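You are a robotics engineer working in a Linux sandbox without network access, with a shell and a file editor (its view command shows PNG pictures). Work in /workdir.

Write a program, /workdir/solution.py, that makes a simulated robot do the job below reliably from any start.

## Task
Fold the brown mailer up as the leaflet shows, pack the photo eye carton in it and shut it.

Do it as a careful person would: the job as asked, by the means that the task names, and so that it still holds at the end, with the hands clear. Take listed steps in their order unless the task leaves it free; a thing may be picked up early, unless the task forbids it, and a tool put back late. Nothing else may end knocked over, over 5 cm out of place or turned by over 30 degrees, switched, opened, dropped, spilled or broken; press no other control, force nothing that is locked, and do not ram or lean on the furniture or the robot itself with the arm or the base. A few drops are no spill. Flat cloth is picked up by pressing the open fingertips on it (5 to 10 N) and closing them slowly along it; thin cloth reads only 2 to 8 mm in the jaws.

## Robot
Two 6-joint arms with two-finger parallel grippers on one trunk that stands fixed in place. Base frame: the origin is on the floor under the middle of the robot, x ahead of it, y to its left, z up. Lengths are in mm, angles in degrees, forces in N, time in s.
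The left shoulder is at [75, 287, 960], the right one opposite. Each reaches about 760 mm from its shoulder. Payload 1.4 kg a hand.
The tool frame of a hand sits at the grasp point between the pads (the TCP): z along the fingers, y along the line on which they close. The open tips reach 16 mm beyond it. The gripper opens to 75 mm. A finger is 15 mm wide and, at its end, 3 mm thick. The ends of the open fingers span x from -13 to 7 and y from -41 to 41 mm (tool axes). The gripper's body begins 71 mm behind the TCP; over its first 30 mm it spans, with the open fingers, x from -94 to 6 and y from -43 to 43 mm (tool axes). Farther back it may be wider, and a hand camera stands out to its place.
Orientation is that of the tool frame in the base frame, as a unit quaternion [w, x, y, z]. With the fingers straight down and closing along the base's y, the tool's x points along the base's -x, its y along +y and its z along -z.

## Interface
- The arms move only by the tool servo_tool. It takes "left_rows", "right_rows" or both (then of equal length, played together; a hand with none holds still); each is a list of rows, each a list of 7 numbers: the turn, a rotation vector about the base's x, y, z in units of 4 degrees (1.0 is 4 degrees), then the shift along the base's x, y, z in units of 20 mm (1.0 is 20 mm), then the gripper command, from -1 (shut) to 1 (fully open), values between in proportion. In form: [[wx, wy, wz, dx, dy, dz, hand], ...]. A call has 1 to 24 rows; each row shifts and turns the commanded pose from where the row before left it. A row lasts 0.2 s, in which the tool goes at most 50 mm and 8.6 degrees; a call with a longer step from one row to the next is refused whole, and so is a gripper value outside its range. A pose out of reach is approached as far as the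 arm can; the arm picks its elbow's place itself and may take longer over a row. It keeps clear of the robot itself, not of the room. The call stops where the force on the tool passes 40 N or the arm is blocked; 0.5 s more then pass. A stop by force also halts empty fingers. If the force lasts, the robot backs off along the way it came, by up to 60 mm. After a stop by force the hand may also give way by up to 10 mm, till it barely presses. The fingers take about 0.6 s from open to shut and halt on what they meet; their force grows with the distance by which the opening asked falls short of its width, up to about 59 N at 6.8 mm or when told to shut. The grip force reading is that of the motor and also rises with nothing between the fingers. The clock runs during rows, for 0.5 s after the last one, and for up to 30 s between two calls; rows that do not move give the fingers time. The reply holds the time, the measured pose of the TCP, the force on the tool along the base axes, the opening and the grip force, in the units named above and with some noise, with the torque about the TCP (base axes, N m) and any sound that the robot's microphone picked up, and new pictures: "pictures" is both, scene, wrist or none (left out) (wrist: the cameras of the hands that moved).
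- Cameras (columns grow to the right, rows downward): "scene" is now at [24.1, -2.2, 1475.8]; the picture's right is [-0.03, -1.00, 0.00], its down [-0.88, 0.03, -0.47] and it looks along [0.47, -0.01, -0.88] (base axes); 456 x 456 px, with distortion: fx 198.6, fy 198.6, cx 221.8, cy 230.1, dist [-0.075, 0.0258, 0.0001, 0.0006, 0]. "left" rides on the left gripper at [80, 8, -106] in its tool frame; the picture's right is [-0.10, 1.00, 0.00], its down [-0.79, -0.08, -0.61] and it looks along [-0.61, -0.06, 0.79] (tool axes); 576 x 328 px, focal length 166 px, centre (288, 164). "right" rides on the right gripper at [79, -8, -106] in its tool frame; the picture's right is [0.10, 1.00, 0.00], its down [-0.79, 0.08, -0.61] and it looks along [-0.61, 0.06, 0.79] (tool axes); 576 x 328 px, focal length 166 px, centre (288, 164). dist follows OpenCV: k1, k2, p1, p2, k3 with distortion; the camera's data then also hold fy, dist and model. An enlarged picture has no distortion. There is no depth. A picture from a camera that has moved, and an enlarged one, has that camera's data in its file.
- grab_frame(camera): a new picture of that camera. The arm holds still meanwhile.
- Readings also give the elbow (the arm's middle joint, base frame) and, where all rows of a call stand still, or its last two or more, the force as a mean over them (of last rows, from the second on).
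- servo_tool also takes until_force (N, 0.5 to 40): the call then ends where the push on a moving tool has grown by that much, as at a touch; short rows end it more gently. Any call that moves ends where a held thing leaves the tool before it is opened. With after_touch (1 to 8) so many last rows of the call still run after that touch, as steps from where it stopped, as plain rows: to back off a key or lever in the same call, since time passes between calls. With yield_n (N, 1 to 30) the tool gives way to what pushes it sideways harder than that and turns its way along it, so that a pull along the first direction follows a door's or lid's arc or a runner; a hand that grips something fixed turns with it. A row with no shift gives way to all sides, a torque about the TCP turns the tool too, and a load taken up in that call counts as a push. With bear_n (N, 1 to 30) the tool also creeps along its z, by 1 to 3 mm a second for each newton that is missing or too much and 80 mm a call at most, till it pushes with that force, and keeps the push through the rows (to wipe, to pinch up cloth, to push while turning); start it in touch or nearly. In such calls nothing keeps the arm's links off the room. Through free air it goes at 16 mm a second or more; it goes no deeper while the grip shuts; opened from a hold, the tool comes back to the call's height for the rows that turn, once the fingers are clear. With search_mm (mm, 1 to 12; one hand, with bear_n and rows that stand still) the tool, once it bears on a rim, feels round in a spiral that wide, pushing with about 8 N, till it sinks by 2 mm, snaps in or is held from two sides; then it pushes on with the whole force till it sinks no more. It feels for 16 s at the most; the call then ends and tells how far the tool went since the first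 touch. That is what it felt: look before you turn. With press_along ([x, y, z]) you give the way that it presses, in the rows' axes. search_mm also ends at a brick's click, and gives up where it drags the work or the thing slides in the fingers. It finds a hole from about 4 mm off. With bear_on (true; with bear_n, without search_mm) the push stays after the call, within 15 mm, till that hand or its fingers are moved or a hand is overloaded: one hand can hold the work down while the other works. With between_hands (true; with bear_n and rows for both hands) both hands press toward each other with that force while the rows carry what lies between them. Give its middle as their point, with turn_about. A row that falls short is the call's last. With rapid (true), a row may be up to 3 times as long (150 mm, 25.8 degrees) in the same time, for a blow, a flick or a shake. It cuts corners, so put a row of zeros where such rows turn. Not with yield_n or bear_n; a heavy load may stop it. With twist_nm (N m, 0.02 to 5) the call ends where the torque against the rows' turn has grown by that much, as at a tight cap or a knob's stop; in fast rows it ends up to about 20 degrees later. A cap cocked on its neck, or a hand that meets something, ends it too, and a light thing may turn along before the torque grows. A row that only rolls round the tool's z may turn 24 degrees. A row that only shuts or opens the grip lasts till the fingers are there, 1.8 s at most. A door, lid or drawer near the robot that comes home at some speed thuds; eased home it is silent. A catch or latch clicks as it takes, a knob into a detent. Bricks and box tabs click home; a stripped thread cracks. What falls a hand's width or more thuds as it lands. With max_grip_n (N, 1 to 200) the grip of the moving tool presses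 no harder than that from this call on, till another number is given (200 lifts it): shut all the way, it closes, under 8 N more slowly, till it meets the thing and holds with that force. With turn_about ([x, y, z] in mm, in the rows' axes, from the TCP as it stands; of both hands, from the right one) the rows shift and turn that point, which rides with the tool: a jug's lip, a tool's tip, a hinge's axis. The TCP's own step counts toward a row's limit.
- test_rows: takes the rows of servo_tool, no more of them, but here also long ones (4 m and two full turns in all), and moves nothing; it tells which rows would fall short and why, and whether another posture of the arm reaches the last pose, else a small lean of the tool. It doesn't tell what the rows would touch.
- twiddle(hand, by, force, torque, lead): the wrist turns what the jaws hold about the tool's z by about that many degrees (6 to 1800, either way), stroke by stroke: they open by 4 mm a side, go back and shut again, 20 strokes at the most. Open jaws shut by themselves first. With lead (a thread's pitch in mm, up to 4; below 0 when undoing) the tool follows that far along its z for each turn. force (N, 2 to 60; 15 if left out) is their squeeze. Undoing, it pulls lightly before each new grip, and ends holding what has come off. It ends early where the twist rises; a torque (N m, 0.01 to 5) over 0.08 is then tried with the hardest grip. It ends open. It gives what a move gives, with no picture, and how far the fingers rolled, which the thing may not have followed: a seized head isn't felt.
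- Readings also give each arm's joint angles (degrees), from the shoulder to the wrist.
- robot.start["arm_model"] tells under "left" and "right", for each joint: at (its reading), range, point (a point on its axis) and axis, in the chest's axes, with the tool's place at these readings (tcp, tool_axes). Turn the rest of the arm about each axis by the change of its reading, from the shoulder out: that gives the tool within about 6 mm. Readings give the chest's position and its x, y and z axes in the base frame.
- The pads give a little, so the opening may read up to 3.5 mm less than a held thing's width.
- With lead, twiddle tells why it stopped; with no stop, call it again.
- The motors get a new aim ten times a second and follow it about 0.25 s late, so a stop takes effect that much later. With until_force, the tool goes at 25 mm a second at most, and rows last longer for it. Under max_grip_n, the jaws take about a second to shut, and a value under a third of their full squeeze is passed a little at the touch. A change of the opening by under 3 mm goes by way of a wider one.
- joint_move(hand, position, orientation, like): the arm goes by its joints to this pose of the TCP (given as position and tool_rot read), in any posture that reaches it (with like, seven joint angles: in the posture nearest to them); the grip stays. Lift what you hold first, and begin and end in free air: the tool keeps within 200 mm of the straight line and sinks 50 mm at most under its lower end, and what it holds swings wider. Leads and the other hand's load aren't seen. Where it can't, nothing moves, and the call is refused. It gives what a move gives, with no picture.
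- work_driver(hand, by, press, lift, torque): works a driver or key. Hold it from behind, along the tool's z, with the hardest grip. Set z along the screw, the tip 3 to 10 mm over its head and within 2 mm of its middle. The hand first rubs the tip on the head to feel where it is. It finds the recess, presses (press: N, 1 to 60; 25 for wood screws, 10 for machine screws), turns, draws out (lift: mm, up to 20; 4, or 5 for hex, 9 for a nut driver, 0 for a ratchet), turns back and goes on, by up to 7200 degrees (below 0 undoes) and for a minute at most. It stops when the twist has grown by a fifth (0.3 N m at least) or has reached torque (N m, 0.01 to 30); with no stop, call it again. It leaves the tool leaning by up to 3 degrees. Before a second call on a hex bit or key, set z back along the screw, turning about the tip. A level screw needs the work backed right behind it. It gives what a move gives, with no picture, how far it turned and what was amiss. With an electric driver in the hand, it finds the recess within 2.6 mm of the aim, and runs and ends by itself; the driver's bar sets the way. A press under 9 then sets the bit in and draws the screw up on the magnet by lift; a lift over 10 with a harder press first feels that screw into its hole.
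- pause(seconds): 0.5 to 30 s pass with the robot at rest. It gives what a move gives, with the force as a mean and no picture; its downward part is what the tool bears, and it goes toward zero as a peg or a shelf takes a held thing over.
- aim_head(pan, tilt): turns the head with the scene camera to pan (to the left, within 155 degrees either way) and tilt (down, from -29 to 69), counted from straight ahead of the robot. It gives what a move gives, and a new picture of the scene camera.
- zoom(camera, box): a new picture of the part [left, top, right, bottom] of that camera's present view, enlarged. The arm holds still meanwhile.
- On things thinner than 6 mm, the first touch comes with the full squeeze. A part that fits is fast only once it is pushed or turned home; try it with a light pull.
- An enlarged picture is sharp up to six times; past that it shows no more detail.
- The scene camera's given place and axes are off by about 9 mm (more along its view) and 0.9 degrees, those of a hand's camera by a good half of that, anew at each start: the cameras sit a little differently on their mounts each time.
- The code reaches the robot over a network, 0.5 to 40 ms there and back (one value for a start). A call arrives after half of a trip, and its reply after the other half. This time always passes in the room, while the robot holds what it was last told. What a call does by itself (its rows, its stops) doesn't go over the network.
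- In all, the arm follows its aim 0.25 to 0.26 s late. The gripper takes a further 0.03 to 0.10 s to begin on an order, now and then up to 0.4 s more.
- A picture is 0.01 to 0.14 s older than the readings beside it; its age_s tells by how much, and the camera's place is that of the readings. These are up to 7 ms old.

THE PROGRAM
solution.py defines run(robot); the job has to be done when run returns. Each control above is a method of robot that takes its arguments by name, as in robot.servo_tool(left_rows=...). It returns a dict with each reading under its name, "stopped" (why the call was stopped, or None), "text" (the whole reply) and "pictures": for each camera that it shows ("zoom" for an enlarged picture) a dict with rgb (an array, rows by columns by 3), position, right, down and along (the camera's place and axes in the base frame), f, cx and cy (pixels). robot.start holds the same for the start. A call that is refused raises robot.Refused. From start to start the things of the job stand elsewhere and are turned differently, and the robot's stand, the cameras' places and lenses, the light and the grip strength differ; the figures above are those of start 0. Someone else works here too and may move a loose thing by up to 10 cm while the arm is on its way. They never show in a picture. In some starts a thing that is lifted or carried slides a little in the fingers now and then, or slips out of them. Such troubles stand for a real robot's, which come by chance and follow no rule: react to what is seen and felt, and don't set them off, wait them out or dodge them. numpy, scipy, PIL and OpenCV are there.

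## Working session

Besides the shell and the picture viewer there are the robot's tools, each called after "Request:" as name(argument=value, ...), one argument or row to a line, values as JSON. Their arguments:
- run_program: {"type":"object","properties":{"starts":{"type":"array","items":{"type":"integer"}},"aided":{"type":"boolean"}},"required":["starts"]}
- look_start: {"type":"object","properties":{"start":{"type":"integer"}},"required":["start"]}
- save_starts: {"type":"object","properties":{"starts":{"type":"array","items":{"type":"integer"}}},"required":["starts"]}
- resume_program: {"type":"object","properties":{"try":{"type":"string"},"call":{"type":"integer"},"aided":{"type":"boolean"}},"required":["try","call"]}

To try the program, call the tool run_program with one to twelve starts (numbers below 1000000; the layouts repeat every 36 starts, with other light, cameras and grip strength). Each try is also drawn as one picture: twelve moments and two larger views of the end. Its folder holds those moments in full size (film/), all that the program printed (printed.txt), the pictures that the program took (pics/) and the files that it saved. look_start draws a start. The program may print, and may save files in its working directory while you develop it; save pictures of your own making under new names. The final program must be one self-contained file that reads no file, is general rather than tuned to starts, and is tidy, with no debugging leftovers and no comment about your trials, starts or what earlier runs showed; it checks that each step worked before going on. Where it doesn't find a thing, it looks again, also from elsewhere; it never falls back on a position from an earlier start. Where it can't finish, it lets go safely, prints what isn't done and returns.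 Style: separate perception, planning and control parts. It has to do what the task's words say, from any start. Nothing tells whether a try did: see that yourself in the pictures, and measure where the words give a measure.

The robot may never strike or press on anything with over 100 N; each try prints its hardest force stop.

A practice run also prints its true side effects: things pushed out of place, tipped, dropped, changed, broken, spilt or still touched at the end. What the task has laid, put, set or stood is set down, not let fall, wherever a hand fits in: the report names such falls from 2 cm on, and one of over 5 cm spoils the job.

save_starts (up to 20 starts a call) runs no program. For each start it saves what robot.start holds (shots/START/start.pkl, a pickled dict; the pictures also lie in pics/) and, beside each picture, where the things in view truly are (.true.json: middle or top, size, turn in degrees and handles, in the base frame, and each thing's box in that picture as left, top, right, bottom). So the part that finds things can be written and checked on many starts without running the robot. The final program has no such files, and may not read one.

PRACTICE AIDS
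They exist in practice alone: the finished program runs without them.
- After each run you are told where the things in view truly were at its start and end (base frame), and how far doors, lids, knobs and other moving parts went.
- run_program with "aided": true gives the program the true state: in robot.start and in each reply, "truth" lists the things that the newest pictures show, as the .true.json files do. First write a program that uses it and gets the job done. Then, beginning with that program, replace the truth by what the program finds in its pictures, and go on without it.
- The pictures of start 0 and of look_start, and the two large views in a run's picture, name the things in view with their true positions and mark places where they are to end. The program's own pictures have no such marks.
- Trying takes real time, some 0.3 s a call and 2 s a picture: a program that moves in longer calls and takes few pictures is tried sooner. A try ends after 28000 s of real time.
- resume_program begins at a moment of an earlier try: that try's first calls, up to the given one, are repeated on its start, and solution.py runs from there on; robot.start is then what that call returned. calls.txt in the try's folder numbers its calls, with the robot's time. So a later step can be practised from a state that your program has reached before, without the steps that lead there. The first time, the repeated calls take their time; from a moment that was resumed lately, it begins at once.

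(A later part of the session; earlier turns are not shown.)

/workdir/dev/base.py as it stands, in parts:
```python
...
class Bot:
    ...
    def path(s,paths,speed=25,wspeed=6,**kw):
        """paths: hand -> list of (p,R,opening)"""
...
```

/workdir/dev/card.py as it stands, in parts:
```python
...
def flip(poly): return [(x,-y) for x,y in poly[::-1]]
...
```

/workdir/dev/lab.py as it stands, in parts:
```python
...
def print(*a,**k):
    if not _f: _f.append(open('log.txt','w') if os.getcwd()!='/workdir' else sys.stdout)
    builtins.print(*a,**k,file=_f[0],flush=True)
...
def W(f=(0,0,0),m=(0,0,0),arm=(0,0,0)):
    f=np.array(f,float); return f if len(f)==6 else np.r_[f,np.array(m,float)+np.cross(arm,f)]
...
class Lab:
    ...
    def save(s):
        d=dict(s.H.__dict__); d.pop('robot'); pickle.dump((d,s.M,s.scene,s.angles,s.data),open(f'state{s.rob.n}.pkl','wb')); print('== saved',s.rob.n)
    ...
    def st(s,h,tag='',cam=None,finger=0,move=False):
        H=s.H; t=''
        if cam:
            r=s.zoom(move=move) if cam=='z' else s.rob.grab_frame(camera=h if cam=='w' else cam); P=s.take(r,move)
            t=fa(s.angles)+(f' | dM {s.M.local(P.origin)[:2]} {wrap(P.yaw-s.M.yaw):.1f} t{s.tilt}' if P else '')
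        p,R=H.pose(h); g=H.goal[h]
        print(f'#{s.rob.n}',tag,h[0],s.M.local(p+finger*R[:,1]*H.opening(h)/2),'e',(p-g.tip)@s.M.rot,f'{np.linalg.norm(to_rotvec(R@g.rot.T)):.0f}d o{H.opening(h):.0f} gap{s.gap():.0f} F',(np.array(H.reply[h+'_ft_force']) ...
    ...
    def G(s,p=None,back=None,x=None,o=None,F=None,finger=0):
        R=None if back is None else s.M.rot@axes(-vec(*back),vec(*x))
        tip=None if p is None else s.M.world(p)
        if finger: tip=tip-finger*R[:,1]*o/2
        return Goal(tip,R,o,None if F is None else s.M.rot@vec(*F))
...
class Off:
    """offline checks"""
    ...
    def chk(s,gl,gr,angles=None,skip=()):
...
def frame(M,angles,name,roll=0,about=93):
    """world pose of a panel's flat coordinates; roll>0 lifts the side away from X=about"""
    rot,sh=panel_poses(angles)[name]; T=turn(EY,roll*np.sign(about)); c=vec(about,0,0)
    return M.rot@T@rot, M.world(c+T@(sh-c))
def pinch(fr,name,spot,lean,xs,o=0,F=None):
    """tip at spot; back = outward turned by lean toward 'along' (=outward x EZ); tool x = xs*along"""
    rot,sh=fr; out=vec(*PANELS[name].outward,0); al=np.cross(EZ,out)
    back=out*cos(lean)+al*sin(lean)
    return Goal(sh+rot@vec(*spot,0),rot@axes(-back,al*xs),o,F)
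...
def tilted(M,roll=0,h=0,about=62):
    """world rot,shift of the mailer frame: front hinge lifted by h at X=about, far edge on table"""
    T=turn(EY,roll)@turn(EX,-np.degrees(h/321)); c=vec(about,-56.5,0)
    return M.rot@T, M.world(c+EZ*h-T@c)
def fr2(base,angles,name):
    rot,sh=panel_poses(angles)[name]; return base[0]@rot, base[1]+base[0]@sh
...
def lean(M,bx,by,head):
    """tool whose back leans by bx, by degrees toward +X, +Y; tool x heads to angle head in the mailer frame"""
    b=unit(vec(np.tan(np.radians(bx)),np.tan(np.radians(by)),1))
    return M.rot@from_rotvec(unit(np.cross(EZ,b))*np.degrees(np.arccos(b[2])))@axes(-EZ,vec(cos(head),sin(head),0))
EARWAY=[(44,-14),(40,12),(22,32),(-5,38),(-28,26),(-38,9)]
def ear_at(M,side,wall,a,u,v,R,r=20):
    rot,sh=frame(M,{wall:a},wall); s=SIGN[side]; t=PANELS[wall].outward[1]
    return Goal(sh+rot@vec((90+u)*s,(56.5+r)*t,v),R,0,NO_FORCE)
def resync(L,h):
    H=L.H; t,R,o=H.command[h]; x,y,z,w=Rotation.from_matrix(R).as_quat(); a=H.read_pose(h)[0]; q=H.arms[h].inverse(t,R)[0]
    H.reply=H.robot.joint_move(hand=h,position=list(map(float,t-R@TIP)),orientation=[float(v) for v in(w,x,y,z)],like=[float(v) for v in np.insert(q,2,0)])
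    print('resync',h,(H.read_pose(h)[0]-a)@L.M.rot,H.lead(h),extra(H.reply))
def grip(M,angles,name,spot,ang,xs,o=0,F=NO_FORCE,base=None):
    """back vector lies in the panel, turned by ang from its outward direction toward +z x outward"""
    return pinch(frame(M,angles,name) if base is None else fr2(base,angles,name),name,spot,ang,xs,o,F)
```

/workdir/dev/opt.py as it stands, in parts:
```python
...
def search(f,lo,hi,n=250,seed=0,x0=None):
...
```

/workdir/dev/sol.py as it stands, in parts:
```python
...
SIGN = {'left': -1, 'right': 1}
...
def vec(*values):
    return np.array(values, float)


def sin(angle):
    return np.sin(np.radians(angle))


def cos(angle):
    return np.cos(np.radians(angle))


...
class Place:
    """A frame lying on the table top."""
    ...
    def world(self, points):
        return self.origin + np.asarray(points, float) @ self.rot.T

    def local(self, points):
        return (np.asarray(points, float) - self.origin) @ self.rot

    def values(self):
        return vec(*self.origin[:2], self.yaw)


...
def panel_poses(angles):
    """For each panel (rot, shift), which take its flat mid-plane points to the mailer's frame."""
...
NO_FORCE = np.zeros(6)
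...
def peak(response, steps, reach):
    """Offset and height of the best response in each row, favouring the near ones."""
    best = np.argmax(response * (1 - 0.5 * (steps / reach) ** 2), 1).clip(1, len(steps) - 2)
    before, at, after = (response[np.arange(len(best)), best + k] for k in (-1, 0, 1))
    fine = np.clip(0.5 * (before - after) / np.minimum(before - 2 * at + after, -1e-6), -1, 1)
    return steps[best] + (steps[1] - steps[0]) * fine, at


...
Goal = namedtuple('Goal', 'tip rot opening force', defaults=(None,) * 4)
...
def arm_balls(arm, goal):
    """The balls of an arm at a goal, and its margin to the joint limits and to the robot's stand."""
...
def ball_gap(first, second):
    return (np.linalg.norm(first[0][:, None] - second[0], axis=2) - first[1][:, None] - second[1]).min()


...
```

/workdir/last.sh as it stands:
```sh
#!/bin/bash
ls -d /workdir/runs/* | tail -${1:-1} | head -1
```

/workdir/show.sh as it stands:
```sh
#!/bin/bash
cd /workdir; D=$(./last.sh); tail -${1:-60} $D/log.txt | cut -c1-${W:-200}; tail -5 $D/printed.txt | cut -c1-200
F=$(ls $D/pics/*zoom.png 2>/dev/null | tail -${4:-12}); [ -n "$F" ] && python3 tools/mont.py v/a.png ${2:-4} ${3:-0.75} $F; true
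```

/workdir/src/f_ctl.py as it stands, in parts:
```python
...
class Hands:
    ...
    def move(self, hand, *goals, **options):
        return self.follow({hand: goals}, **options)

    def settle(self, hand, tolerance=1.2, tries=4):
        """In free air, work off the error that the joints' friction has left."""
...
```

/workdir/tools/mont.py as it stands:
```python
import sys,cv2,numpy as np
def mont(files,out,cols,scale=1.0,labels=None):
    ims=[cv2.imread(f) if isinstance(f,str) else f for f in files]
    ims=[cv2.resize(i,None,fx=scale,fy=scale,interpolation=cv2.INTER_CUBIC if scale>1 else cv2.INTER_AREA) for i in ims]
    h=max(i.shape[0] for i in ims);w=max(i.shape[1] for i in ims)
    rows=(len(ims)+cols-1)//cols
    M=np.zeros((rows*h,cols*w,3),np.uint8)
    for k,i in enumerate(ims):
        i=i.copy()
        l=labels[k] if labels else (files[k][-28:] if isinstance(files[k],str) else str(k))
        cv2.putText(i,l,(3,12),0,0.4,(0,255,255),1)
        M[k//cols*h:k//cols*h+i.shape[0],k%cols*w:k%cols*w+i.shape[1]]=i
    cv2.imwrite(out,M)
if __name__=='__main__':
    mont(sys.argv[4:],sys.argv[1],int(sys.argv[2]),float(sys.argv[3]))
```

Request:
resume_program(
  try="runs/057_start14",
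  call=167,
  aided=true,
)

```text
start 14: the program ran to its end; ended at 264 s after 25 calls; force stops 0; side effects: mailer front is still touched; mailer left side is still touched; mailer left roll is still touched; mailer left inner is still touched; picture: runs/058_start14/film.png
truly, at the start (base frame, mm): brown mailer middle [382.0, 86.0, 731.0], turned -81.0 degrees; photo eye carton middle [549.0, -175.0, 743.0], turned 117.0 degrees; brown mailer inside top [386.0, 86.0, 733.0], turned -81.0 degrees; brown mailer left front ear middle [283.0, 185.0, 731.0], turned to -0.0 degrees (shut 90.0, open 0.0); brown mailer front wall middle [301.0, 72.0, 731.0], turned to 0.0 degrees (shut 90.0, open 0.0); brown mailer left outer wall middle [363.0, 204.0, 731.0], turned to -0.0 degrees (shut 90.0, open 0.0); brown mailer left wall top middle [358.0, 233.0, 731.0], turned to 0.0 degrees (shut 90.0, open 0.0); brown mailer left inner wall middle [353.0, 262.0, 731.0], turned to 0.0 degrees (shut 90.0, open 0.0); brown mailer left back ear middle [444.0, 212.0, 731.0], turned to 0.0 degrees (shut 90.0, open 0.0); brown mailer back wall middle [465.0, 99.0, 731.0], turned to -0.0 degrees (shut 90.0, open 0.0); brown mailer right front ear middle [321.0, -41.0, 731.0], turned to -0.0 degrees (shut 90.0, open 0.0); brown mailer right outer wall middle [402.0, -33.0, 731.0], turned to -0.0 degrees (shut 90.0, open 0.0); brown mailer left lid wing middle [529.0, 212.0, 731.0], turned to 0.0 degrees (shut 90.0, open 0.0); brown mailer right wall top middle [407.0, -62.0, 731.0], turned to 0.0 degrees (shut 90.0, open 0.0); brown mailer right back ear middle [482.0, -14.0, 731.0], turned to 0.0 degrees (shut 90.0, open 0.0); brown mailer lid middle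 [545.0, 112.0, 731.0], turned to -0.0 degrees (shut 90.0, open 0.0)
truly, at the end (base frame, mm): brown mailer middle [375.0, 42.0, 732.0], turned -65.0 degrees; photo eye carton middle [549.0, -175.0, 743.0], turned 117.0 degrees; brown mailer inside top [378.0, 43.0, 733.0], turned -65.0 degrees; brown mailer left outer wall middle [331.0, 136.0, 756.0], turned to 65.7 degrees (shut 90.0, open 0.0); brown mailer left front ear middle [308.0, 110.0, 757.0], turned to 88.9 degrees (shut 90.0, open 0.0); brown mailer left wall top middle [326.0, 146.0, 784.0], turned to 24.3 degrees (shut 90.0, open 0.0); brown mailer left inner wall middle [334.0, 129.0, 805.0], turned to 45.0 degrees (shut 90.0, open 0.0); brown mailer right front ear middle [372.0, -86.0, 757.0], turned to 0.1 degrees (shut 90.0, open 0.0); brown mailer left back ear middle [374.0, 142.0, 764.0], turned to 87.6 degrees (shut 90.0, open 0.0); brown mailer front wall middle [324.0, 18.0, 758.0], turned to 90.3 degrees (shut 90.0, open 0.0); brown mailer right outer wall middle [425.0, -67.0, 732.0], turned to 1.0 degrees (shut 90.0, open 0.0); brown mailer right wall top middle [438.0, -94.0, 733.0], turned to 1.3 degrees (shut 90.0, open 0.0); brown mailer left lid wing middle [409.0, 164.0, 839.0], turned to 41.0 degrees (shut 90.0, open 0.0); brown mailer back wall middle [434.0, 70.0, 757.0], turned to 69.4 degrees (shut 90.0, open 0.0); brown mailer right back ear middle [483.0, -34.0, 756.0], turned to -0.6 degrees (shut 90.0, open 0.0); brown mailer right inner wall middle [450.0, -121.0, 734.0], turned to 0.9 degrees (shut 90.0, open 0.0)
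truly, parts that move: brown mailer left front ear turns from 90 (shut) to 0 (open) degrees: -0 at the start, -0 to 97.7 on the way, 88.9 at the end; brown mailer front wall turns from 90 (shut) to 0 (open) degrees: 0 at the start, 0 to 92.4 on the way, 90.3 at the end; brown mailer left outer wall turns from 90 (shut) to 0 (open) degrees: -0 at the start, -0.1 to 90.8 on the way, 65.7 at the end; brown mailer left wall top turns from 90 (shut) to 0 (open) degrees: 0 at the start, 0 to 55 on the way, 24.3 at the end; brown mailer left inner wall turns from 90 (shut) to 0 (open) degrees: 0 at the start, 0 to 82.5 on the way, 45 at the end; brown mailer left back ear turns from 90 (shut) to 0 (open) degrees: 0 at the start, -0.9 to 172 on the way, 87.6 at the end; brown mailer back wall turns from 90 (shut) to 0 (open) degrees: -0 at the start, -0 to 71.2 on the way, 69.4 at the end; brown mailer right front ear turns from 90 (shut) to 0 (open) degrees: -0 at the start, -0 to 0.1 on the way, 0.1 at the end
```

```bash
cd /workdir; rm -f v/a.png; W=260 ./show.sh 30 4 0.7 8
```

```text
#168 start l [-136.    51.5   83.1] e [-0.7  7.9  0.6] 1d o0 gap111 F [ 1. -1. -3.] B=53 Lw=41 LF=89 LB=89 F=92 | dM [0. 0.] 0.0 t0
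#171 wall l:lim47,st41 r:lim21,st101 l [-90.7   5.   87.7] e [ 0.6  1.3 -1.7] 0d o40 gap26 F [-0.  1. -3.] B=53 Lw=41 LF=89 LB=88 F=92 | dM [-0.2 -0.6] 0.3 t0
#175 lifted l:lim42,st28 r:lim24,st104 r [ 66.6 -54.2  36.2] e [ 2.1  1.5 -0.9] 1d o2 gap286 F [-1. -5.  2.] Ro=2 Rt=2 B=70 Lw=41 LF=89 LB=88 F=90 | dM [3.5 1. ] 0.4 t5
Li[-175.2   -0.1   27. ]
#178 under l:lim39,st46 r:lim21,st103 l [-190.3    6.    28.4] e [-4.3 -2.  -3.6] 1d o0 gap232 F [-1.  1. -4.] Lo=12 Lt=7 Li=6 Ro=2 B=70 Lw=41 LF=89 LB=88 F=90 | dM [1.1 1. ] 0.4 t1
== saved 178
#180 up l:lim45,st67 r:lim21,st103 l [-96.2  -4.6  95.2] e [ 1.8 -4.6 -0.3] 1d o0 gap88 F [-1.  0. -2.] Lo=84 Lt=6 Li=6 Ro=2 B=70 Lw=41 LF=89 LB=88 F=90 | dM [1.4 1.6] 0.0 t1
#182 70 l:lim51,st71 r:lim21,st103 l [-78.8 -13.4  71. ] e [-17.9  -3.4  -0.5] 4d o0 gap23 F [-7. -1.  4.] Lo=91 Lt=34 Li=11 B=70 Lw=41 LF=98 LB=95 F=90 | dM [1.5 1.3] 0.2 t0
#182  r [ 63.3 -54.8  28.1] e [1.2 1.7 0.9] 1d o2 gap23 F [-0.  1.  8.] 
== saved 182
#184 flat l:lim55,st58 r:lim21,st103 l [-96.3 -14.3  60.6] e [-6.3 -4.3  2.6] 2d o70 gap43 F [-5. -1.  6.] Lo=91 Lt=55 Li=33 B=70 Lw=41 LF=97 LB=101 F=90 | dM [1.8 1.1] 0.1 t0
#186 38 l:lim53,st58 r:lim21,st103 l [-89.9 -11.7  43.1] e [ 0.1 -1.7  5.1] 1d o70 gap47 F [-0. -1.  6.] Lo=91 Lt=36 Li=82 B=69 Lw=41 LF=98 LB=95 F=90 | dM [1.8 1.1] 0.1 t0
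#188 18 l:lim52,st58 r:lim21,st103 l [-92.7 -12.5  15.2] e [-2.7 -2.5 -2.8] 1d o66 gap49 F [0. 1. 2.] Lo=53 Lt=29 Li=47 B=69 Lw=41 LF=89 LB=88 F=90 | dM [1.7 1.2] 0.2 t0
== saved 188
#190 35 l:lim52,st58 r:lim21,st103 l [-98.  -12.5  15.2] e [-8.  -2.5 -2.8] 2d o34 gap48 F [-0.  1.  1.] Lo=66 Lt=24 Li=44 B=69 Lw=41 LF=89 LB=88 F=90 | dM [1.6 1. ] 0.4 t0
#192 shut l:lim52,st58 r:lim21,st103 l [-99.7 -12.1  15.1] e [-9.7 -2.1 -2.9] 2d o34 gap49 F [-1. -0.  1.] Lo=66 Lt=24 Li=45 B=69 Lw=41 LF=89 LB=88 F=90 | dM [1.6 1. ] 0.4 t0
#192  r [ 63.5 -54.8  28.1] e [1.4 1.7 0.9] 1d o2 gap49 F [1. 1. 8.] 
== saved 192
```

View /workdir/v/a.png

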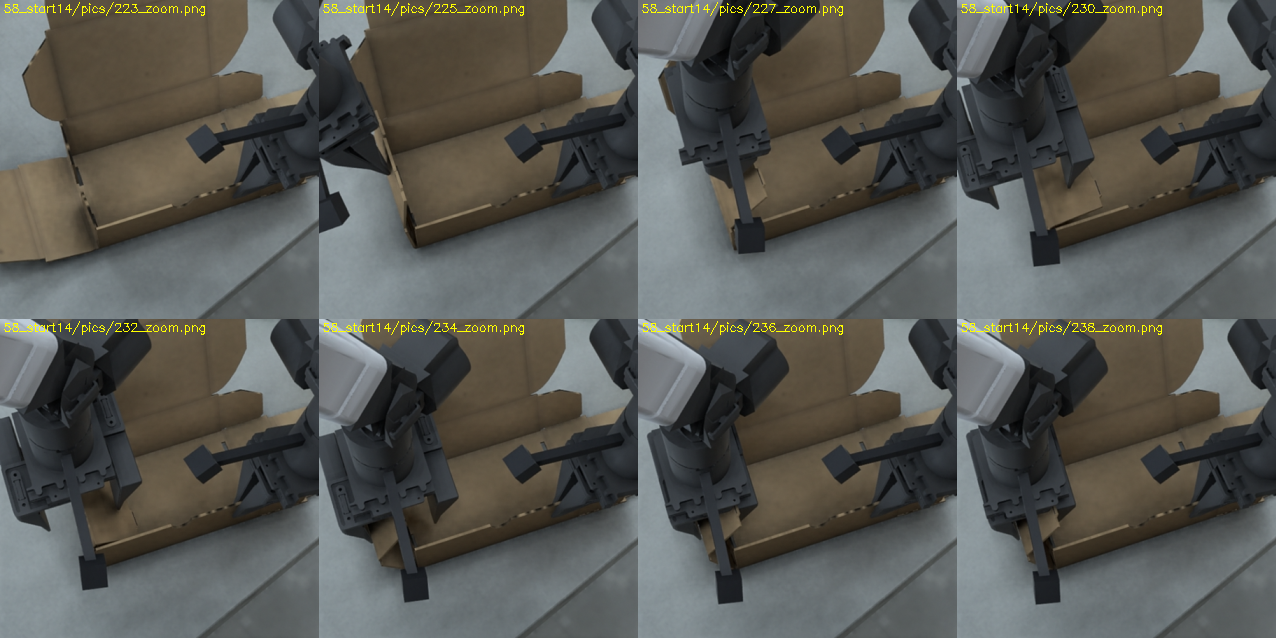

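```bash
cd /workdir; cat > solution.py <<'E'
import sys; sys.path.insert(0,'/workdir/dev')
from lab import *
def run(robot):
    L=Lab(robot,'058',182); H=L.H; G=L.G; h='left'; spot=[62.1,-82.2]
    L.st(h,'start','z',move=True)
    def S(X1,z,op,F=(0,0,0),Y=-5): return Goal(L.M.world((X1-op/2,Y,z)),lean(L.M,0,-10,270),op,L.M.rot@vec(*F))
    H.move(h,S(-64,72,0,(3,0,-2)),S(-60,66,38,(2,0,-3)),S(-54,60,44,(0,0,-3)),speed=6); L.st(h,'flat '+L.chk(),'z')
    H.move(h,S(-57,46,40,(0,0,-3)),S(-62,36,34,(0,0,-3)),speed=5); L.st(h,'45 '+L.chk(),'z'); L.save()
    H.move(h,S(-68,29,28,(0,0,-2)),S(-75,24,20,(0,0,-2)),speed=4); L.st(h,'70 '+L.chk(),'z'); print(H.reply['left_grasp_force']); L.save()
    H.move(h,S(-89.5,22,0),Goal(),Goal(),Goal()); L.st(h,'shut '+L.chk(),'z'); print(H.reply['left_grasp_force']); L.st('right'); L.save()
    H.move(h,S(-69.5,22,40),S(-69.5,100,40),G((-200,0,130))); L.st(h,'away '+L.chk(),'z')
E
```

```text
(no output)
```

Request:
resume_program(
  try="runs/058_start14",
  call=182,
  aided=true,
)

```text
start 14: the program ran to its end; ended at 266 s after 11 calls; force stops 0; side effects: mailer front is still touched; picture: runs/059_start14/film.png
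truly, at the start (base frame, mm): brown mailer middle [382.0, 86.0, 731.0], turned -81.0 degrees; photo eye carton middle [549.0, -175.0, 743.0], turned 117.0 degrees; brown mailer inside top [386.0, 86.0, 733.0], turned -81.0 degrees; brown mailer left front ear middle [283.0, 185.0, 731.0], turned to -0.0 degrees (shut 90.0, open 0.0); brown mailer front wall middle [301.0, 72.0, 731.0], turned to 0.0 degrees (shut 90.0, open 0.0); brown mailer left outer wall middle [363.0, 204.0, 731.0], turned to -0.0 degrees (shut 90.0, open 0.0); brown mailer left wall top middle [358.0, 233.0, 731.0], turned to 0.0 degrees (shut 90.0, open 0.0); brown mailer left inner wall middle [353.0, 262.0, 731.0], turned to 0.0 degrees (shut 90.0, open 0.0); brown mailer left back ear middle [444.0, 212.0, 731.0], turned to 0.0 degrees (shut 90.0, open 0.0); brown mailer back wall middle [465.0, 99.0, 731.0], turned to -0.0 degrees (shut 90.0, open 0.0); brown mailer right front ear middle [321.0, -41.0, 731.0], turned to -0.0 degrees (shut 90.0, open 0.0); brown mailer right outer wall middle [402.0, -33.0, 731.0], turned to -0.0 degrees (shut 90.0, open 0.0); brown mailer left lid wing middle [529.0, 212.0, 731.0], turned to 0.0 degrees (shut 90.0, open 0.0); brown mailer right wall top middle [407.0, -62.0, 731.0], turned to 0.0 degrees (shut 90.0, open 0.0); brown mailer right back ear middle [482.0, -14.0, 731.0], turned to 0.0 degrees (shut 90.0, open 0.0); brown mailer lid middle [545.0, 112.0, 731.0], turned to -0.0 degrees (shut 90.0, open 0.0)
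truly, at the end (base frame, mm): brown mailer middle [375.0, 42.0, 732.0], turned -65.0 degrees; photo eye carton middle [549.0, -175.0, 743.0], turned 117.0 degrees; brown mailer inside top [379.0, 43.0, 733.0], turned -65.0 degrees; brown mailer right front ear middle [372.0, -86.0, 757.0], turned to 0.1 degrees (shut 90.0, open 0.0); brown mailer front wall middle [324.0, 18.0, 758.0], turned to 90.0 degrees (shut 90.0, open 0.0); brown mailer right outer wall middle [425.0, -67.0, 732.0], turned to 0.9 degrees (shut 90.0, open 0.0); brown mailer right wall top middle [438.0, -94.0, 732.0], turned to 1.3 degrees (shut 90.0, open 0.0); brown mailer left inner wall middle [330.0, 140.0, 797.0], turned to 59.7 degrees (shut 90.0, open 0.0); brown mailer left wall top middle [322.0, 157.0, 776.0], turned to 27.9 degrees (shut 90.0, open 0.0); brown mailer right back ear middle [483.0, -35.0, 755.0], turned to -0.6 degrees (shut 90.0, open 0.0); brown mailer right inner wall middle [450.0, -121.0, 734.0], turned to 0.9 degrees (shut 90.0, open 0.0); brown mailer left lid wing middle [412.0, 167.0, 837.0], turned to 31.0 degrees (shut 90.0, open 0.0); brown mailer back wall middle [435.0, 69.0, 757.0], turned to 70.0 degrees (shut 90.0, open 0.0); brown mailer left outer wall middle [329.0, 142.0, 752.0], turned to 50.9 degrees (shut 90.0, open 0.0); brown mailer left front ear middle [308.0, 110.0, 757.0], turned to 88.9 degrees (shut 90.0, open 0.0); brown mailer left back ear middle [375.0, 142.0, 764.0], turned to 87.1 degrees (shut 90.0, open 0.0)
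truly, parts that move: brown mailer left front ear turns from 90 (shut) to 0 (open) degrees: -0 at the start, -0 to 101.3 on the way, 88.9 at the end; brown mailer front wall turns from 90 (shut) to 0 (open) degrees: 0 at the start, 0 to 92.4 on the way, 90 at the end; brown mailer left outer wall turns from 90 (shut) to 0 (open) degrees: -0 at the start, -0 to 90.9 on the way, 50.9 at the end; brown mailer left wall top turns from 90 (shut) to 0 (open) degrees: 0 at the start, 0 to 55.2 on the way, 27.9 at the end; brown mailer left inner wall turns from 90 (shut) to 0 (open) degrees: 0 at the start, 0 to 112.8 on the way, 59.7 at the end; brown mailer left back ear turns from 90 (shut) to 0 (open) degrees: 0 at the start, 0 to 101.5 on the way, 87.1 at the end; brown mailer back wall turns from 90 (shut) to 0 (open) degrees: -0 at the start, -0 to 71.2 on the way, 70 at the end; brown mailer right front ear turns from 90 (shut) to 0 (open) degrees: -0 at the start, -0 to 0.1 on the way, 0.1 at the end
```

```bash
cd /workdir; rm -f v/a.png; W=260 ./show.sh 30 3 0.7 6
```

```text
#183 start l [-80.3 -14.5  71. ] e [-17.9  -3.4  -0.5] 4d o0 gap23 F [-7. -0.  4.] Lo=91 Lt=34 Li=11 B=70 Lw=41 LF=98 LB=95 F=90 | dM [0. 0.] 0.0 t0
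#185 flat l:lim55,st68 r:lim21,st103 l [-80.8 -11.4  60.5] e [-4.8 -6.4  0.5] 2d o44 gap31 F [-2. -1.  5.] Lo=91 Lt=55 Li=32 B=70 Lw=41 LF=101 LB=102 F=90 | dM [ 0.4 -0.2] -0.0 t0
#187 45 l:lim56,st66 r:lim21,st103 l [-78.   -9.8  41.7] e [ 1.  -4.8  5.7] 2d o34 gap39 F [ 0. -1. 11.] Lo=90 Lt=32 Li=90 B=69 Lw=39 LF=91 LB=94 F=90 | dM [ 0.4 -0.2] -0.0 t0
== saved 187
#189 70 l:lim54,st64 r:lim21,st103 l [-81.3  -9.5  40.9] e [ 3.7 -4.5 16.9] 2d o26 gap43 F [-0.  0. 20.] Lo=90 Lt=21 Li=108 B=70 Lw=37 LF=90 LB=91 F=90 | dM [ 0.4 -0.2] -0.0 t0
43.8
== saved 189
#191 shut l:lim54,st64 r:lim21,st103 l [-81.5 -10.3  41.6] e [ 8.  -5.3 19.6] 2d o26 gap43 F [-2. -0. 16.] Lo=90 Lt=18 Li=113 B=70 Lw=36 LF=90 LB=89 F=90 | dM [ 0.4 -0.2] -0.0 t0
49.5
#191  r [ 61.6 -56.1  27.9] e [1.1 1.9 0.7] 1d o2 gap43 F [1. 1. 9.] 
== saved 191
#193 away l:lim44,st38 r:lim21,st103 l [-199.3   -0.4  129. ] e [ 0.7 -0.4 -1. ] 1d o40 gap146 F [3. 2. 2.] Lo=51 Lt=28 Li=60 B=70 Lw=31 LF=89 LB=87 F=90 | dM [ 0.2 -0.1] 0.1 t0
```

View /workdir/v/a.png

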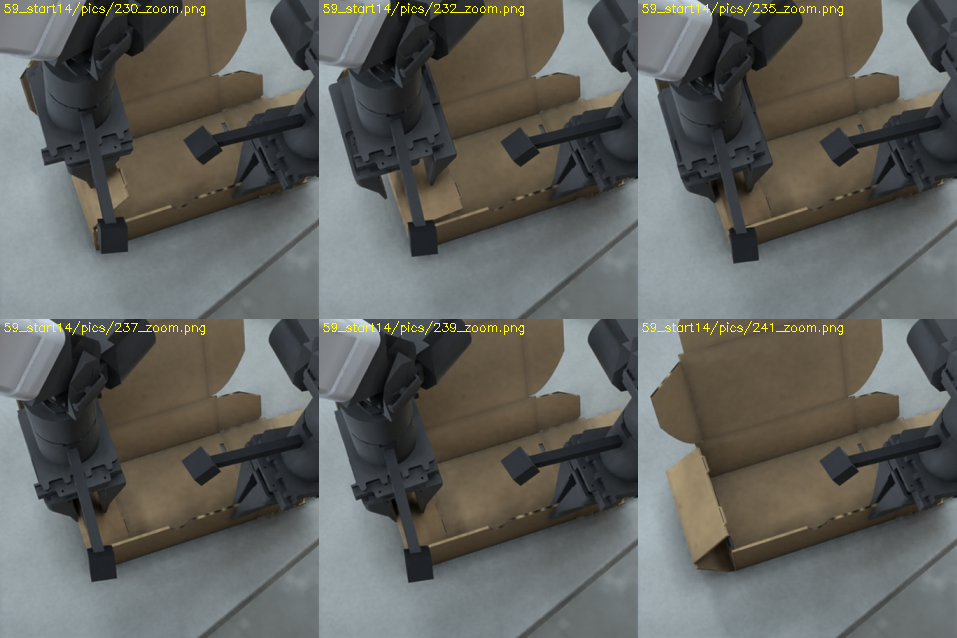

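```bash
cd /workdir
cat >> dev/opt.py <<'E'
def mirror(M,g):
    S=np.diag([-1,1,1.]); R=S@(M.rot.T@g.rot)@np.diag([1,-1,1.]); return g._replace(tip=M.world(M.local(g.tip)@S),rot=M.rot@R)
def quick(O,h,g,d=153):
    g=g._replace(force=W(NO_FORCE if g.force is None else g.force)); B=arm_balls(O.arms[h],g)
    n=B[0][:,:2].sum(1)/2**.5-d-415; lf=(-n*.81+(B[0][:,2]-730)*.59-B[1]).min()
    return B,vec(B[2],B[3],lf)
E
cat > /tmp/o.py <<'E'
import sys; sys.path.insert(0,'/workdir/dev')
from opt import *
import opt
def stages(M):
    hold=pinch(frame(M,{'front':90},'front'),'front',[-55,-82],-10,1)
    ear='right back ear'; K=lambda e: grip(M,{'back':66,ear:e},ear,(128,79),41,-1,3)
    E=lambda wall,a,u,v,o: ear_at(M,'right',wall,a,u,v,lean(M,*o))
    press=Goal(M.world((90,0,42)),lean(M,20,0,0),29,NO_FORCE)
    close=Goal(M.world((-80,-5,40)),lean(M,0,-10,270),30,NO_FORCE)
    return [(hold,K(0)),(hold,K(50)),(hold,K(100)),(hold,E('back',66,-38,8,(42,-23,25))),(hold,E('front',90,44,-14,(30,10,0))),(hold,E('front',90,-38,8,(30,20,0))),(hold,press),(close,press)]
for d in (60,153,260):
    def f(x,show=0):
        O=Off(*x); out=[]
        for gl,gr in stages(O.M):
            (Bl,ml),(Br,mr)=quick(O,'left',gl,d),quick(O,'right',gr,d); out.append([*np.minimum(ml,mr),min(O.M.world([(93,-56,0),(-93,-56,0)])[:,:2].sum(1)/2**.5-d+20),100,ball_gap(Bl,Br)])
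            if show: print('    ',ml.round(),mr.round(),round(out[-1][-1]))
        return np.min(out,0)
    print(d); x=search(f,(280,-120,-130),(480,220,-50),40); 
    if d==153: f(x,1)
E
sed -i 's/    for v,x in sorted(out,key=lambda t:-t\[0\])\[:3\]: print(f.{v:.1f}.,x.round(),f(x).round())/    out=sorted(out,key=lambda t:-t[0])\n    for v,x in out[:2]: print(f"{v:.1f}",x.round(),f(x).round())\n    return out[0][1]/' dev/opt.py; time python3 /tmp/o.py
```

```text
60
-0.3 [ 426.  -82. -118.] [ 23.  65. 120.  97. 100.  -8.]
-0.3 [ 409.  -74. -120.] [ 25.  57. 122.  93. 100.  -8.]
153
-0.3 [ 427.  -66. -120.] [ 26.  68. 183.  19. 100.  -8.]
-0.3 [ 442.  -67. -116.] [ 21.  63. 179.  26. 100.  -8.]
     [ 28.  87. 183.] [ 35. 104. 355.] 153
     [ 28.  87. 183.] [ 39. 101. 357.] 98
     [ 28.  87. 183.] [ 52. 113. 330.] 27
     [ 28.  87. 183.] [ 36. 100. 299.] 38
     [ 28.  87. 183.] [ 31.  74. 384.] 66
     [ 28.  87. 183.] [ 56. 114. 312.] -8
     [ 28.  87. 183.] [ 55. 123. 342.] 6
     [ 26.  68. 215.] [ 55. 123. 342.] 49
260
-0.4 [ 441.   75. -108.] [ 33.  83. 194.  16. 100. -11.]
-0.4 [361. 155. -92.] [ 27.  76. 215.  19. 100. -12.]
real	0m8.524s
user	0m8.106s
sys	0m0.169s
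```

```bash
cd /workdir; cat > /tmp/o.py <<'E'
import sys; sys.path.insert(0,'/workdir/dev')
from opt import *
def stages(M):
    front=pinch(frame(M,{'front':90},'front'),'front',[62,-82],30,1)
    hold=Goal(M.world((-90,0,42)),lean(M,-15,-5,180),29,W((0,0,-10)))
    ear='right back ear'; K=lambda e: grip(M,{'back':91,ear:e},ear,(132,79),39,-1,3)
    E=lambda wall,a,u,v,o: ear_at(M,'right',wall,a,u,v,lean(M,*o))
    press=Goal(M.world((90,0,42)),lean(M,15,-5,0),29,W((0,0,-10)))
    close=Goal(M.world((-80,-5,40)),lean(M,0,-10,270),30,NO_FORCE); over=Goal(M.world((-60,-5,70)),lean(M,-8,-10,270),0,NO_FORCE)
    low=Goal(M.world((-170,0,50)),lean(M,-35,10,280),0,NO_FORCE)
    return [(hold,front),(hold,K(0)),(hold,K(40)),(hold,K(70)),(hold,E('back',91,-38,8,(35,-30,10))),(hold,E('front',90,44,-14,(30,10,0))),(hold,E('front',90,-38,8,(30,20,0))),(hold,press),(low,press),(over,press),(close,press)]
for d in (60,153,260):
    def f(x,show=0):
        O=Off(*x); out=[]
        for gl,gr in stages(O.M):
            (Bl,ml),(Br,mr)=quick(O,'left',gl,d),quick(O,'right',gr,d); out.append([*np.minimum(ml,mr),min(O.M.world([(93,-56,0),(-93,-56,0)])[:,:2].sum(1)/2**.5-d+20),100,ball_gap(Bl,Br)])
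            if show: print('    ',ml.round(),mr.round(),round(out[-1][-1]))
        return np.min(out,0)
    print(d); x=search(f,(280,-120,-130),(480,220,-50),40); 
    if d==153: f(x,1)
E
time python3 /tmp/o.py
```

```text
60
0.4 [347.  11. -75.] [ 23.  50.  51. 118. 100.  17.]
0.4 [380. -44. -85.] [ 23.  59.  41.  95. 100.  17.]
153
0.5 [422. -34. -93.] [ 30.  80.  71.  34. 100.  17.]
0.5 [363.  63. -77.] [ 35.  68.  73.  72. 100.  17.]
     [ 53. 100. 185.] [ 53. 120. 321.] 27
     [ 53. 100. 185.] [ 36.  97. 305.] 141
     [ 53. 100. 185.] [ 36. 108. 315.] 110
     [ 53. 100. 185.] [ 30.  80. 310.] 74
     [ 53. 100. 185.] [ 48. 112. 260.] 21
     [ 53. 100. 185.] [ 45. 118. 367.] 99
     [ 53. 100. 185.] [ 45.  98. 295.] 17
     [ 53. 100. 185.] [ 58. 111. 311.] 26
     [34. 81. 71.] [ 58. 111. 311.] 187
     [ 47. 101. 224.] [ 58. 111. 311.] 35
     [ 46.  95. 204.] [ 58. 111. 311.] 29
260
0.6 [383. 142. -82.] [ 35.  70.  79.  30. 100.  17.]
0.6 [359. 167. -80.] [ 35.  63.  80.  33. 100.  17.]
real	0m10.707s
user	0m10.311s
sys	0m0.172s
```

```bash
cd /workdir; cat >> dev/lab.py <<'E'
class Side:
    """goals written for the right hand, mirrored for the left"""
    def __init__(s,M,hand): s.M=M; s.flip=vec(SIGN[hand],1,1)
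    def world(s,tip,rot,o,F=(0,0,0)):
        return Goal(s.M.world(s.flip*tip),s.M.rot@(s.flip[:,None]*rot*vec(1,s.flip[0],1)),o,W(s.M.rot@(s.flip*vec(*F))))
    def at(s,p,ln,o=0,F=(0,0,0)): return s.world(vec(*p),lean(ID,*ln),o,F)
    def on(s,name,angles,spot,ln,o=0,F=(0,0,0)):
        rot,sh=panel_poses(angles)[name]; return s.world(sh+rot@vec(*spot),lean(ID,*ln),o,F)
    def grip(s,name,angles,spot,ang,xs,o=0,F=(0,0,0)):
        g=pinch(panel_poses(angles)[name],name,spot,ang,xs); return s.world(g.tip,g.rot,o,F)
ID=Place(0,0,0)
E
cat > dev/job.py <<'E'
from lab import *
def back_ear(L,h,a,a2):
    H=L.H; S=Side(L.M,h); ear='right back ear'
    K=lambda a,e,o,u=41,r=23: S.grip(ear,{'back':a,ear:e},(90+u,56.5+r),39,-1,o)
    H.move(h,K(a,0,30,105,90),K(a,0,30,75,35),speed=20); H.settle(h,2); H.move(h,K(a,0,30),speed=10); H.settle(h,1.5); L.st(h,' around '+L.chk(),'z')
    H.move(h,K(a,0,0),Goal()); L.st(h,'pinched')
    H.move(h,*[K(a2,e,0) for e in (10,25,40,55,70,85)],speed=8); L.st(h,'85 '+L.chk(),'z')
    H.move(h,K(a2,65,0),K(a2,48,0),K(a2,45,25),K(a2,42,25,80,45),speed=10)
    E=lambda u,v,o,r=20: S.on('back',{'back':a2},(90+u,56.5+r,v),(o[0],o[1]-(a2-66)*.3,o[2]))
    H.move(h,E(80,25,(40,-18,-10),35),E(60,18,(40,-18,-10)),E(28,28,(40,-20,-10)),E(-5,40,(38,-22,0)),E(-30,30,(40,-23,15)),E(-38,12,(42,-23,25)),E(-38,4,(42,-23,25)),speed=8); L.st(h,'over '+L.chk(),'z')
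    H.move(h,E(-32,30,(40,-23,15),22),E(-8,42,(38,-20,0),25),E(20,42,(38,-15,-10),30),E(45,42,(38,-10,-10),70),speed=12); L.st(h,'off '+L.chk(),'z')
def front_ear(L,h):
    H=L.H; S=Side(L.M,h)
    E=lambda u,v,r=20: S.on('front',{'front':90},(90+u,-56.5-r,v),(35,22,5))
    H.move(h,E(70,-5,110),E(75,-16,28),E(42,-14),speed=20); H.settle(h,2)
    H.move(h,*[E(*p) for p in EARWAY[1:]],E(-38,2),speed=10); L.st(h,'over '+L.chk(),'z')
    H.move(h,E(-28,26),E(-5,42),E(15,42,30),E(25,42,90),speed=12); L.st(h,'off '+L.chk(),'z')
def press_ears(L,h,a):
    H=L.H; S=Side(L.M,h); ln=(22,-5,0)
    def T(a,dz=0,F=0):
        y,z=56.5-43*sin(a)+40*cos(a),1.5+43*cos(a)+40*sin(a); return S.at((90,y-13.5,z+dz),ln,27,(0,0,-F))
    H.move(h,T(a,45),T(a,12),speed=15); H.settle(h,1.5); H.move(h,T(a,0,2),speed=4); L.st(h,'on ear','z')
    H.move(h,*[T(b,0,3) for b in np.linspace(a,90,5)[1:]],T(90,0,12),speed=4); L.st(h,'pressed '+L.chk(),'z')
def arc(a,rad=94,t=-5): return (93+rad*cos(a)-t*sin(a),1.5+rad*sin(a)+t*cos(a))
def side_up(L,h,a0):
    H=L.H; S=Side(L.M,h)
    for_a=lambda a:(np.interp(a,(35,55,75,90),(48,45,35,22)),np.interp(a,(35,90),(18,0)),np.interp(a,(35,90),(-105,-95)))
    return lambda a,rad=94,t=-5,F=0: S.at((arc(a,rad,t)[0],8,arc(a,rad,t)[1]),for_a(a),0,(-F*sin(a),0,F*cos(a)))
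def side_over(L,h):
    H=L.H; S=Side(L.M,h)
    def T(a,ln,F,rad=38,t=-5): return S.at((93-rad*sin(a)-t*cos(a),-3,54.5+rad*cos(a)-t*sin(a)),ln,0,(-F*cos(a),0,-F*sin(a)))
    H.move(h,T(0,(22,0,-95),1),T(25,(15,-5,-92),2.5),T(50,(8,-10,-90),3),T(70,(0,-10,-90),3),speed=8); L.st(h,'70 '+L.chk(),'z')
    def C(X1,z,op,F=(0,0,0)): return S.at((X1+op/2,-5,z),(0,-10,-90),op,F)
    H.move(h,C(58,64,38,(-1,0,-3)),C(54,58,44,(0,0,-3)),speed=6); L.st(h,'flat '+L.chk(),'z')
    H.move(h,C(56,44,41,(0,0,-3)),C(62,33,34,(0,0,-2)),speed=5); L.st(h,'45 '+L.chk(),'z')
    H.move(h,C(68,27,28,(0,0,-2)),C(75,22,20,(0,0,-2)),speed=4); L.st(h,'70 '+L.chk(),'z')
    H.move(h,C(89.5,22,0),Goal(),Goal(),Goal()); L.st(h,'shut '+L.chk(),'z')
E
cat > solution.py <<'E'
import sys; sys.path.insert(0,'/workdir/dev')
from job import *
def run(robot):
    L=Lab(robot,'054',146); H=L.H; G=L.G; h='left'; spot=[62.1,-82.2]
    resync(L,h); L.st(h,'start','z',move=True); H.move(h,G((-170,0,130)))
    back_ear(L,h,60,66); S=Side(L.M,h); o1=(48,18,-105)
    H.move(h,S.at((200,8,110),(25,10,-100)),S.at((235,8,50),o1),S.at((228,8,14),o1),speed=25); H.settle(h,2)
    def P(roll,hh,down=0,M=None): return pinch(fr2(tilted(M or L.M,roll,hh),{'front':90},'front'),'front',spot,15,-1,0,vec(0,0,-down))
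    H.move('right',P(0,0),P(6,12),speed=8)
    H.move(h,S.at((186,8,14),o1),S.at((186,8,32),o1),speed=10); H.move('right',P(0,0),P(0,0,8),speed=8)
    U=side_up(L,h,0); H.move(h,U(35),U(55,F=1),U(72,F=1),U(55),U(38),U(34,135),speed=10); H.move(h,S.at((190,0,150),(22,-5,-40)),speed=25); L.st(h,'raised '+L.chk(),'z')
    T=Place(365,55,-75); M0=L.M
    H.move('right',P(0,0),*[P(0,0,0,Place(*(M0.values()+(T.values()-M0.values())*u))) for u in (.5,1)],P(0,0,6,T),speed=10); L.M=T
    L.st('right','carried '+L.chk(),'z',move=True); print(L.M.values()); L.save()
    press_ears(L,h,L.angles['back']); L.save()
    h='right'; g=H.goal[h]; H.move(h,Goal(force=NO_FORCE),Goal(opening=25)); H.move(h,Goal(g.tip-g.rot[:,2]*70),Side(L.M,h).at((130,-50,130),(25,0,-90)),Side(L.M,h).at((150,-50,130),(30,10,0)),speed=20); L.st(h,'free','z',move=True); L.save()
E
```

```text
(no output)
```

Request:
resume_program(
  try="runs/054_start14",
  call=146,
  aided=true,
)

```text
start 14: the program ran to its end; ended at 271 s after 40 calls; force stops 0; side effects: mailer left front ear is still touched; mailer left back ear is still touched; picture: runs/060_start14/film.png
truly, at the start (base frame, mm): brown mailer middle [382.0, 86.0, 731.0], turned -81.0 degrees; photo eye carton middle [549.0, -175.0, 743.0], turned 117.0 degrees; brown mailer inside top [386.0, 86.0, 733.0], turned -81.0 degrees; brown mailer left front ear middle [283.0, 185.0, 731.0], turned to -0.0 degrees (shut 90.0, open 0.0); brown mailer front wall middle [301.0, 72.0, 731.0], turned to 0.0 degrees (shut 90.0, open 0.0); brown mailer left outer wall middle [363.0, 204.0, 731.0], turned to -0.0 degrees (shut 90.0, open 0.0); brown mailer left wall top middle [358.0, 233.0, 731.0], turned to 0.0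 degrees (shut 90.0, open 0.0); brown mailer left inner wall middle [353.0, 262.0, 731.0], turned to 0.0 degrees (shut 90.0, open 0.0); brown mailer left back ear middle [444.0, 212.0, 731.0], turned to 0.0 degrees (shut 90.0, open 0.0); brown mailer back wall middle [465.0, 99.0, 731.0], turned to -0.0 degrees (shut 90.0, open 0.0); brown mailer right front ear middle [321.0, -41.0, 731.0], turned to -0.0 degrees (shut 90.0, open 0.0); brown mailer right outer wall middle [402.0, -33.0, 731.0], turned to -0.0 degrees (shut 90.0, open 0.0); brown mailer left lid wing middle [529.0, 212.0, 731.0], turned to 0.0 degrees (shut 90.0, open 0.0); brown mailer right wall top middle [407.0, -62.0, 731.0], turned to 0.0 degrees (shut 90.0, open 0.0); brown mailer right back ear middle [482.0, -14.0, 731.0], turned to 0.0 degrees (shut 90.0, open 0.0); brown mailer lid middle [545.0, 112.0, 731.0], turned to -0.0 degrees (shut 90.0, open 0.0)
truly, at the end (base frame, mm): brown mailer middle [369.0, 53.0, 731.0], turned -74.0 degrees; photo eye carton middle [549.0, -175.0, 743.0], turned 117.0 degrees; brown mailer inside top [372.0, 54.0, 733.0], turned -74.0 degrees; brown mailer left front ear middle [314.0, 125.0, 757.0], turned to 101.3 degrees (shut 90.0, open 0.0); brown mailer left back ear middle [379.0, 145.0, 760.0], turned to 98.6 degrees (shut 90.0, open 0.0); brown mailer left outer wall middle [336.0, 165.0, 744.0], turned to 27.0 degrees (shut 90.0, open 0.0); brown mailer left wall top middle [329.0, 191.0, 757.0], turned to 1.3 degrees (shut 90.0, open 0.0); brown mailer left inner wall middle [322.0, 215.0, 772.0], turned to 1.3 degrees (shut 90.0, open 0.0); brown mailer left lid wing middle [399.0, 163.0, 841.0], turned to 32.3 degrees (shut 90.0, open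 0.0); brown mailer front wall middle [314.0, 37.0, 758.0], turned to 89.5 degrees (shut 90.0, open 0.0); brown mailer back wall middle [426.0, 69.0, 758.0], turned to 82.7 degrees (shut 90.0, open 0.0); brown mailer right front ear middle [346.0, -73.0, 757.0], turned to 0.1 degrees (shut 90.0, open 0.0); brown mailer lid middle [436.0, 72.0, 839.0], turned to 0.3 degrees (shut 90.0, open 0.0); brown mailer right lid wing middle [464.0, -26.0, 840.0], turned to 0.3 degrees (shut 90.0, open 0.0); brown mailer right inner wall middle [418.0, -120.0, 734.0], turned to 1.2 degrees (shut 90.0, open 0.0); brown mailer right wall top middle [410.0, -92.0, 732.0], turned to 1.3 degrees (shut 90.0, open 0.0)
truly, parts that move: brown mailer left front ear turns from 90 (shut) to 0 (open) degrees: -0 at the start, -0 to 101.3 on the way, 101.3 at the end; brown mailer front wall turns from 90 (shut) to 0 (open) degrees: 0 at the start, 0 to 92.4 on the way, 89.5 at the end; brown mailer left outer wall turns from 90 (shut) to 0 (open) degrees: -0 at the start, -0.1 to 27.3 on the way, 27 at the end; brown mailer left wall top turns from 90 (shut) to 0 (open) degrees: 0 at the start, 0 to 7.5 on the way, 1.3 at the end; brown mailer left inner wall turns from 90 (shut) to 0 (open) degrees: 0 at the start, 0 to 6.5 on the way, 1.3 at the end; brown mailer left back ear turns from 90 (shut) to 0 (open) degrees: 0 at the start, -0.9 to 172 on the way, 98.6 at the end; brown mailer back wall turns from 90 (shut) to 0 (open) degrees: -0 at the start, -0 to 82.7 on the way, 82.7 at the end; brown mailer right front ear turns from 90 (shut) to 0 (open) degrees: -0 at the start, -0 to 0.1 on the way, 0.1 at the end
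```

```bash
cd /workdir; rm -f v/a.png; W=260 ./show.sh 30 3 0.7 9
```

```text
resync left [2.7 0.2 0.1] [ 0.1  1.  -1.   0.8 -0.9 -0.6] []
#148 start l [-119.4   -9.5   97.4] e [-1.1  7.3  7.7] 2d o0 gap85 F [-2. -4. -0.] B=59 LF=89 F=92 | dM [0. 0.] 0.0 t0
#156  around l:lim31,st105 r:lim21,st101 l [-130.3   67.1   21.1] e [ 0.7 -0.9 -0.3] 0d o30 gap174 F [ 0.  0. -3.] B=59 LF=89 F=92 | dM [0. 0.] 0.0 t0
#157 pinched l [-130.5   67.6   21. ] e [ 0.5 -0.4 -0.4] 0d o2 gap174 F [-0.  1. -0.] 
#159 85 l:lim43,st60 r:lim21,st101 l [-94.1  30.1  39.7] e [-0.5  1.5  0.6] 1d o2 gap50 F [-4.  1.  1.] B=66 Lw=69 LF=89 LB=84 F=92 | dM [-0.9  0.4] -0.5 t1
#163 over l:lim27,st57 r:lim21,st101 l [-52.3  55.9  19.3] e [-0.3 -5.1 -2.1] 1d o0 gap45 F [-2. -2.  4.] B=58 Lw=32 LF=89 LB=172 F=92 | dM [-0.5  0.4] -0.6 t0
#165 off l:lim28,st93 r:lim21,st101 l [-135.    48.9   83.7] e [-0.   2.3  1.2] 1d o0 gap101 F [ 0. -1. -3.] B=57 Lw=32 LF=89 LB=89 F=92 | dM [-0.5  0.4] -0.6 t0
#173 raised l:lim40,st37 r:lim22,st102 l [-189.8   -3.   150.4] e [ 0.2 -3.   0.4] 1d o0 gap152 F [ 1.  2. -0.] Lo=27 B=57 Lw=32 LF=89 LB=89 F=90 | dM [0.5 1.1] -0.2 t1
#175 carried l:lim40,st37 r:lim7,st110 r [ 60.5 -56.3  28.7] e [2.9 3.5 1.5] 1d o2 gap135 F [1. 3. 7.] Lo=27 B=58 Lw=32 LF=89 LB=89 F=89 | dM [0. 0.] 0.0 t0
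[368.   52.4 -73.9]
== saved 175
#180 on ear l [-96.7  20.1  55.1] e [-6.7 -7.4 -3. ] 2d o27 gap32 F [ 0. -0.  4.] Lo=27 B=59 Lw=32 LF=89 LB=89 F=89 | dM [0.2 0.6] -0.2 t0
#182 pressed l:lim38,st93 r:lim7,st110 l [-90.4  -0.9  40.5] e [-0.4 -0.9 -1. ] 1d o27 gap22 F [ 2.  0. 11.] Lo=27 B=82 Lw=32 LF=101 LB=98 F=89 | dM [0.2 0.6] -0.2 t0
== saved 182
#186 free r [153.4 -52.6 128.3] e [ 3.2 -2.4 -1.7] 3d o0 gap141 F [-0.  6. -1.] Lo=27 B=83 Lw=32 LF=101 LB=99 F=90 | dM [0. 0.] 0.0 t0
== saved 186
```

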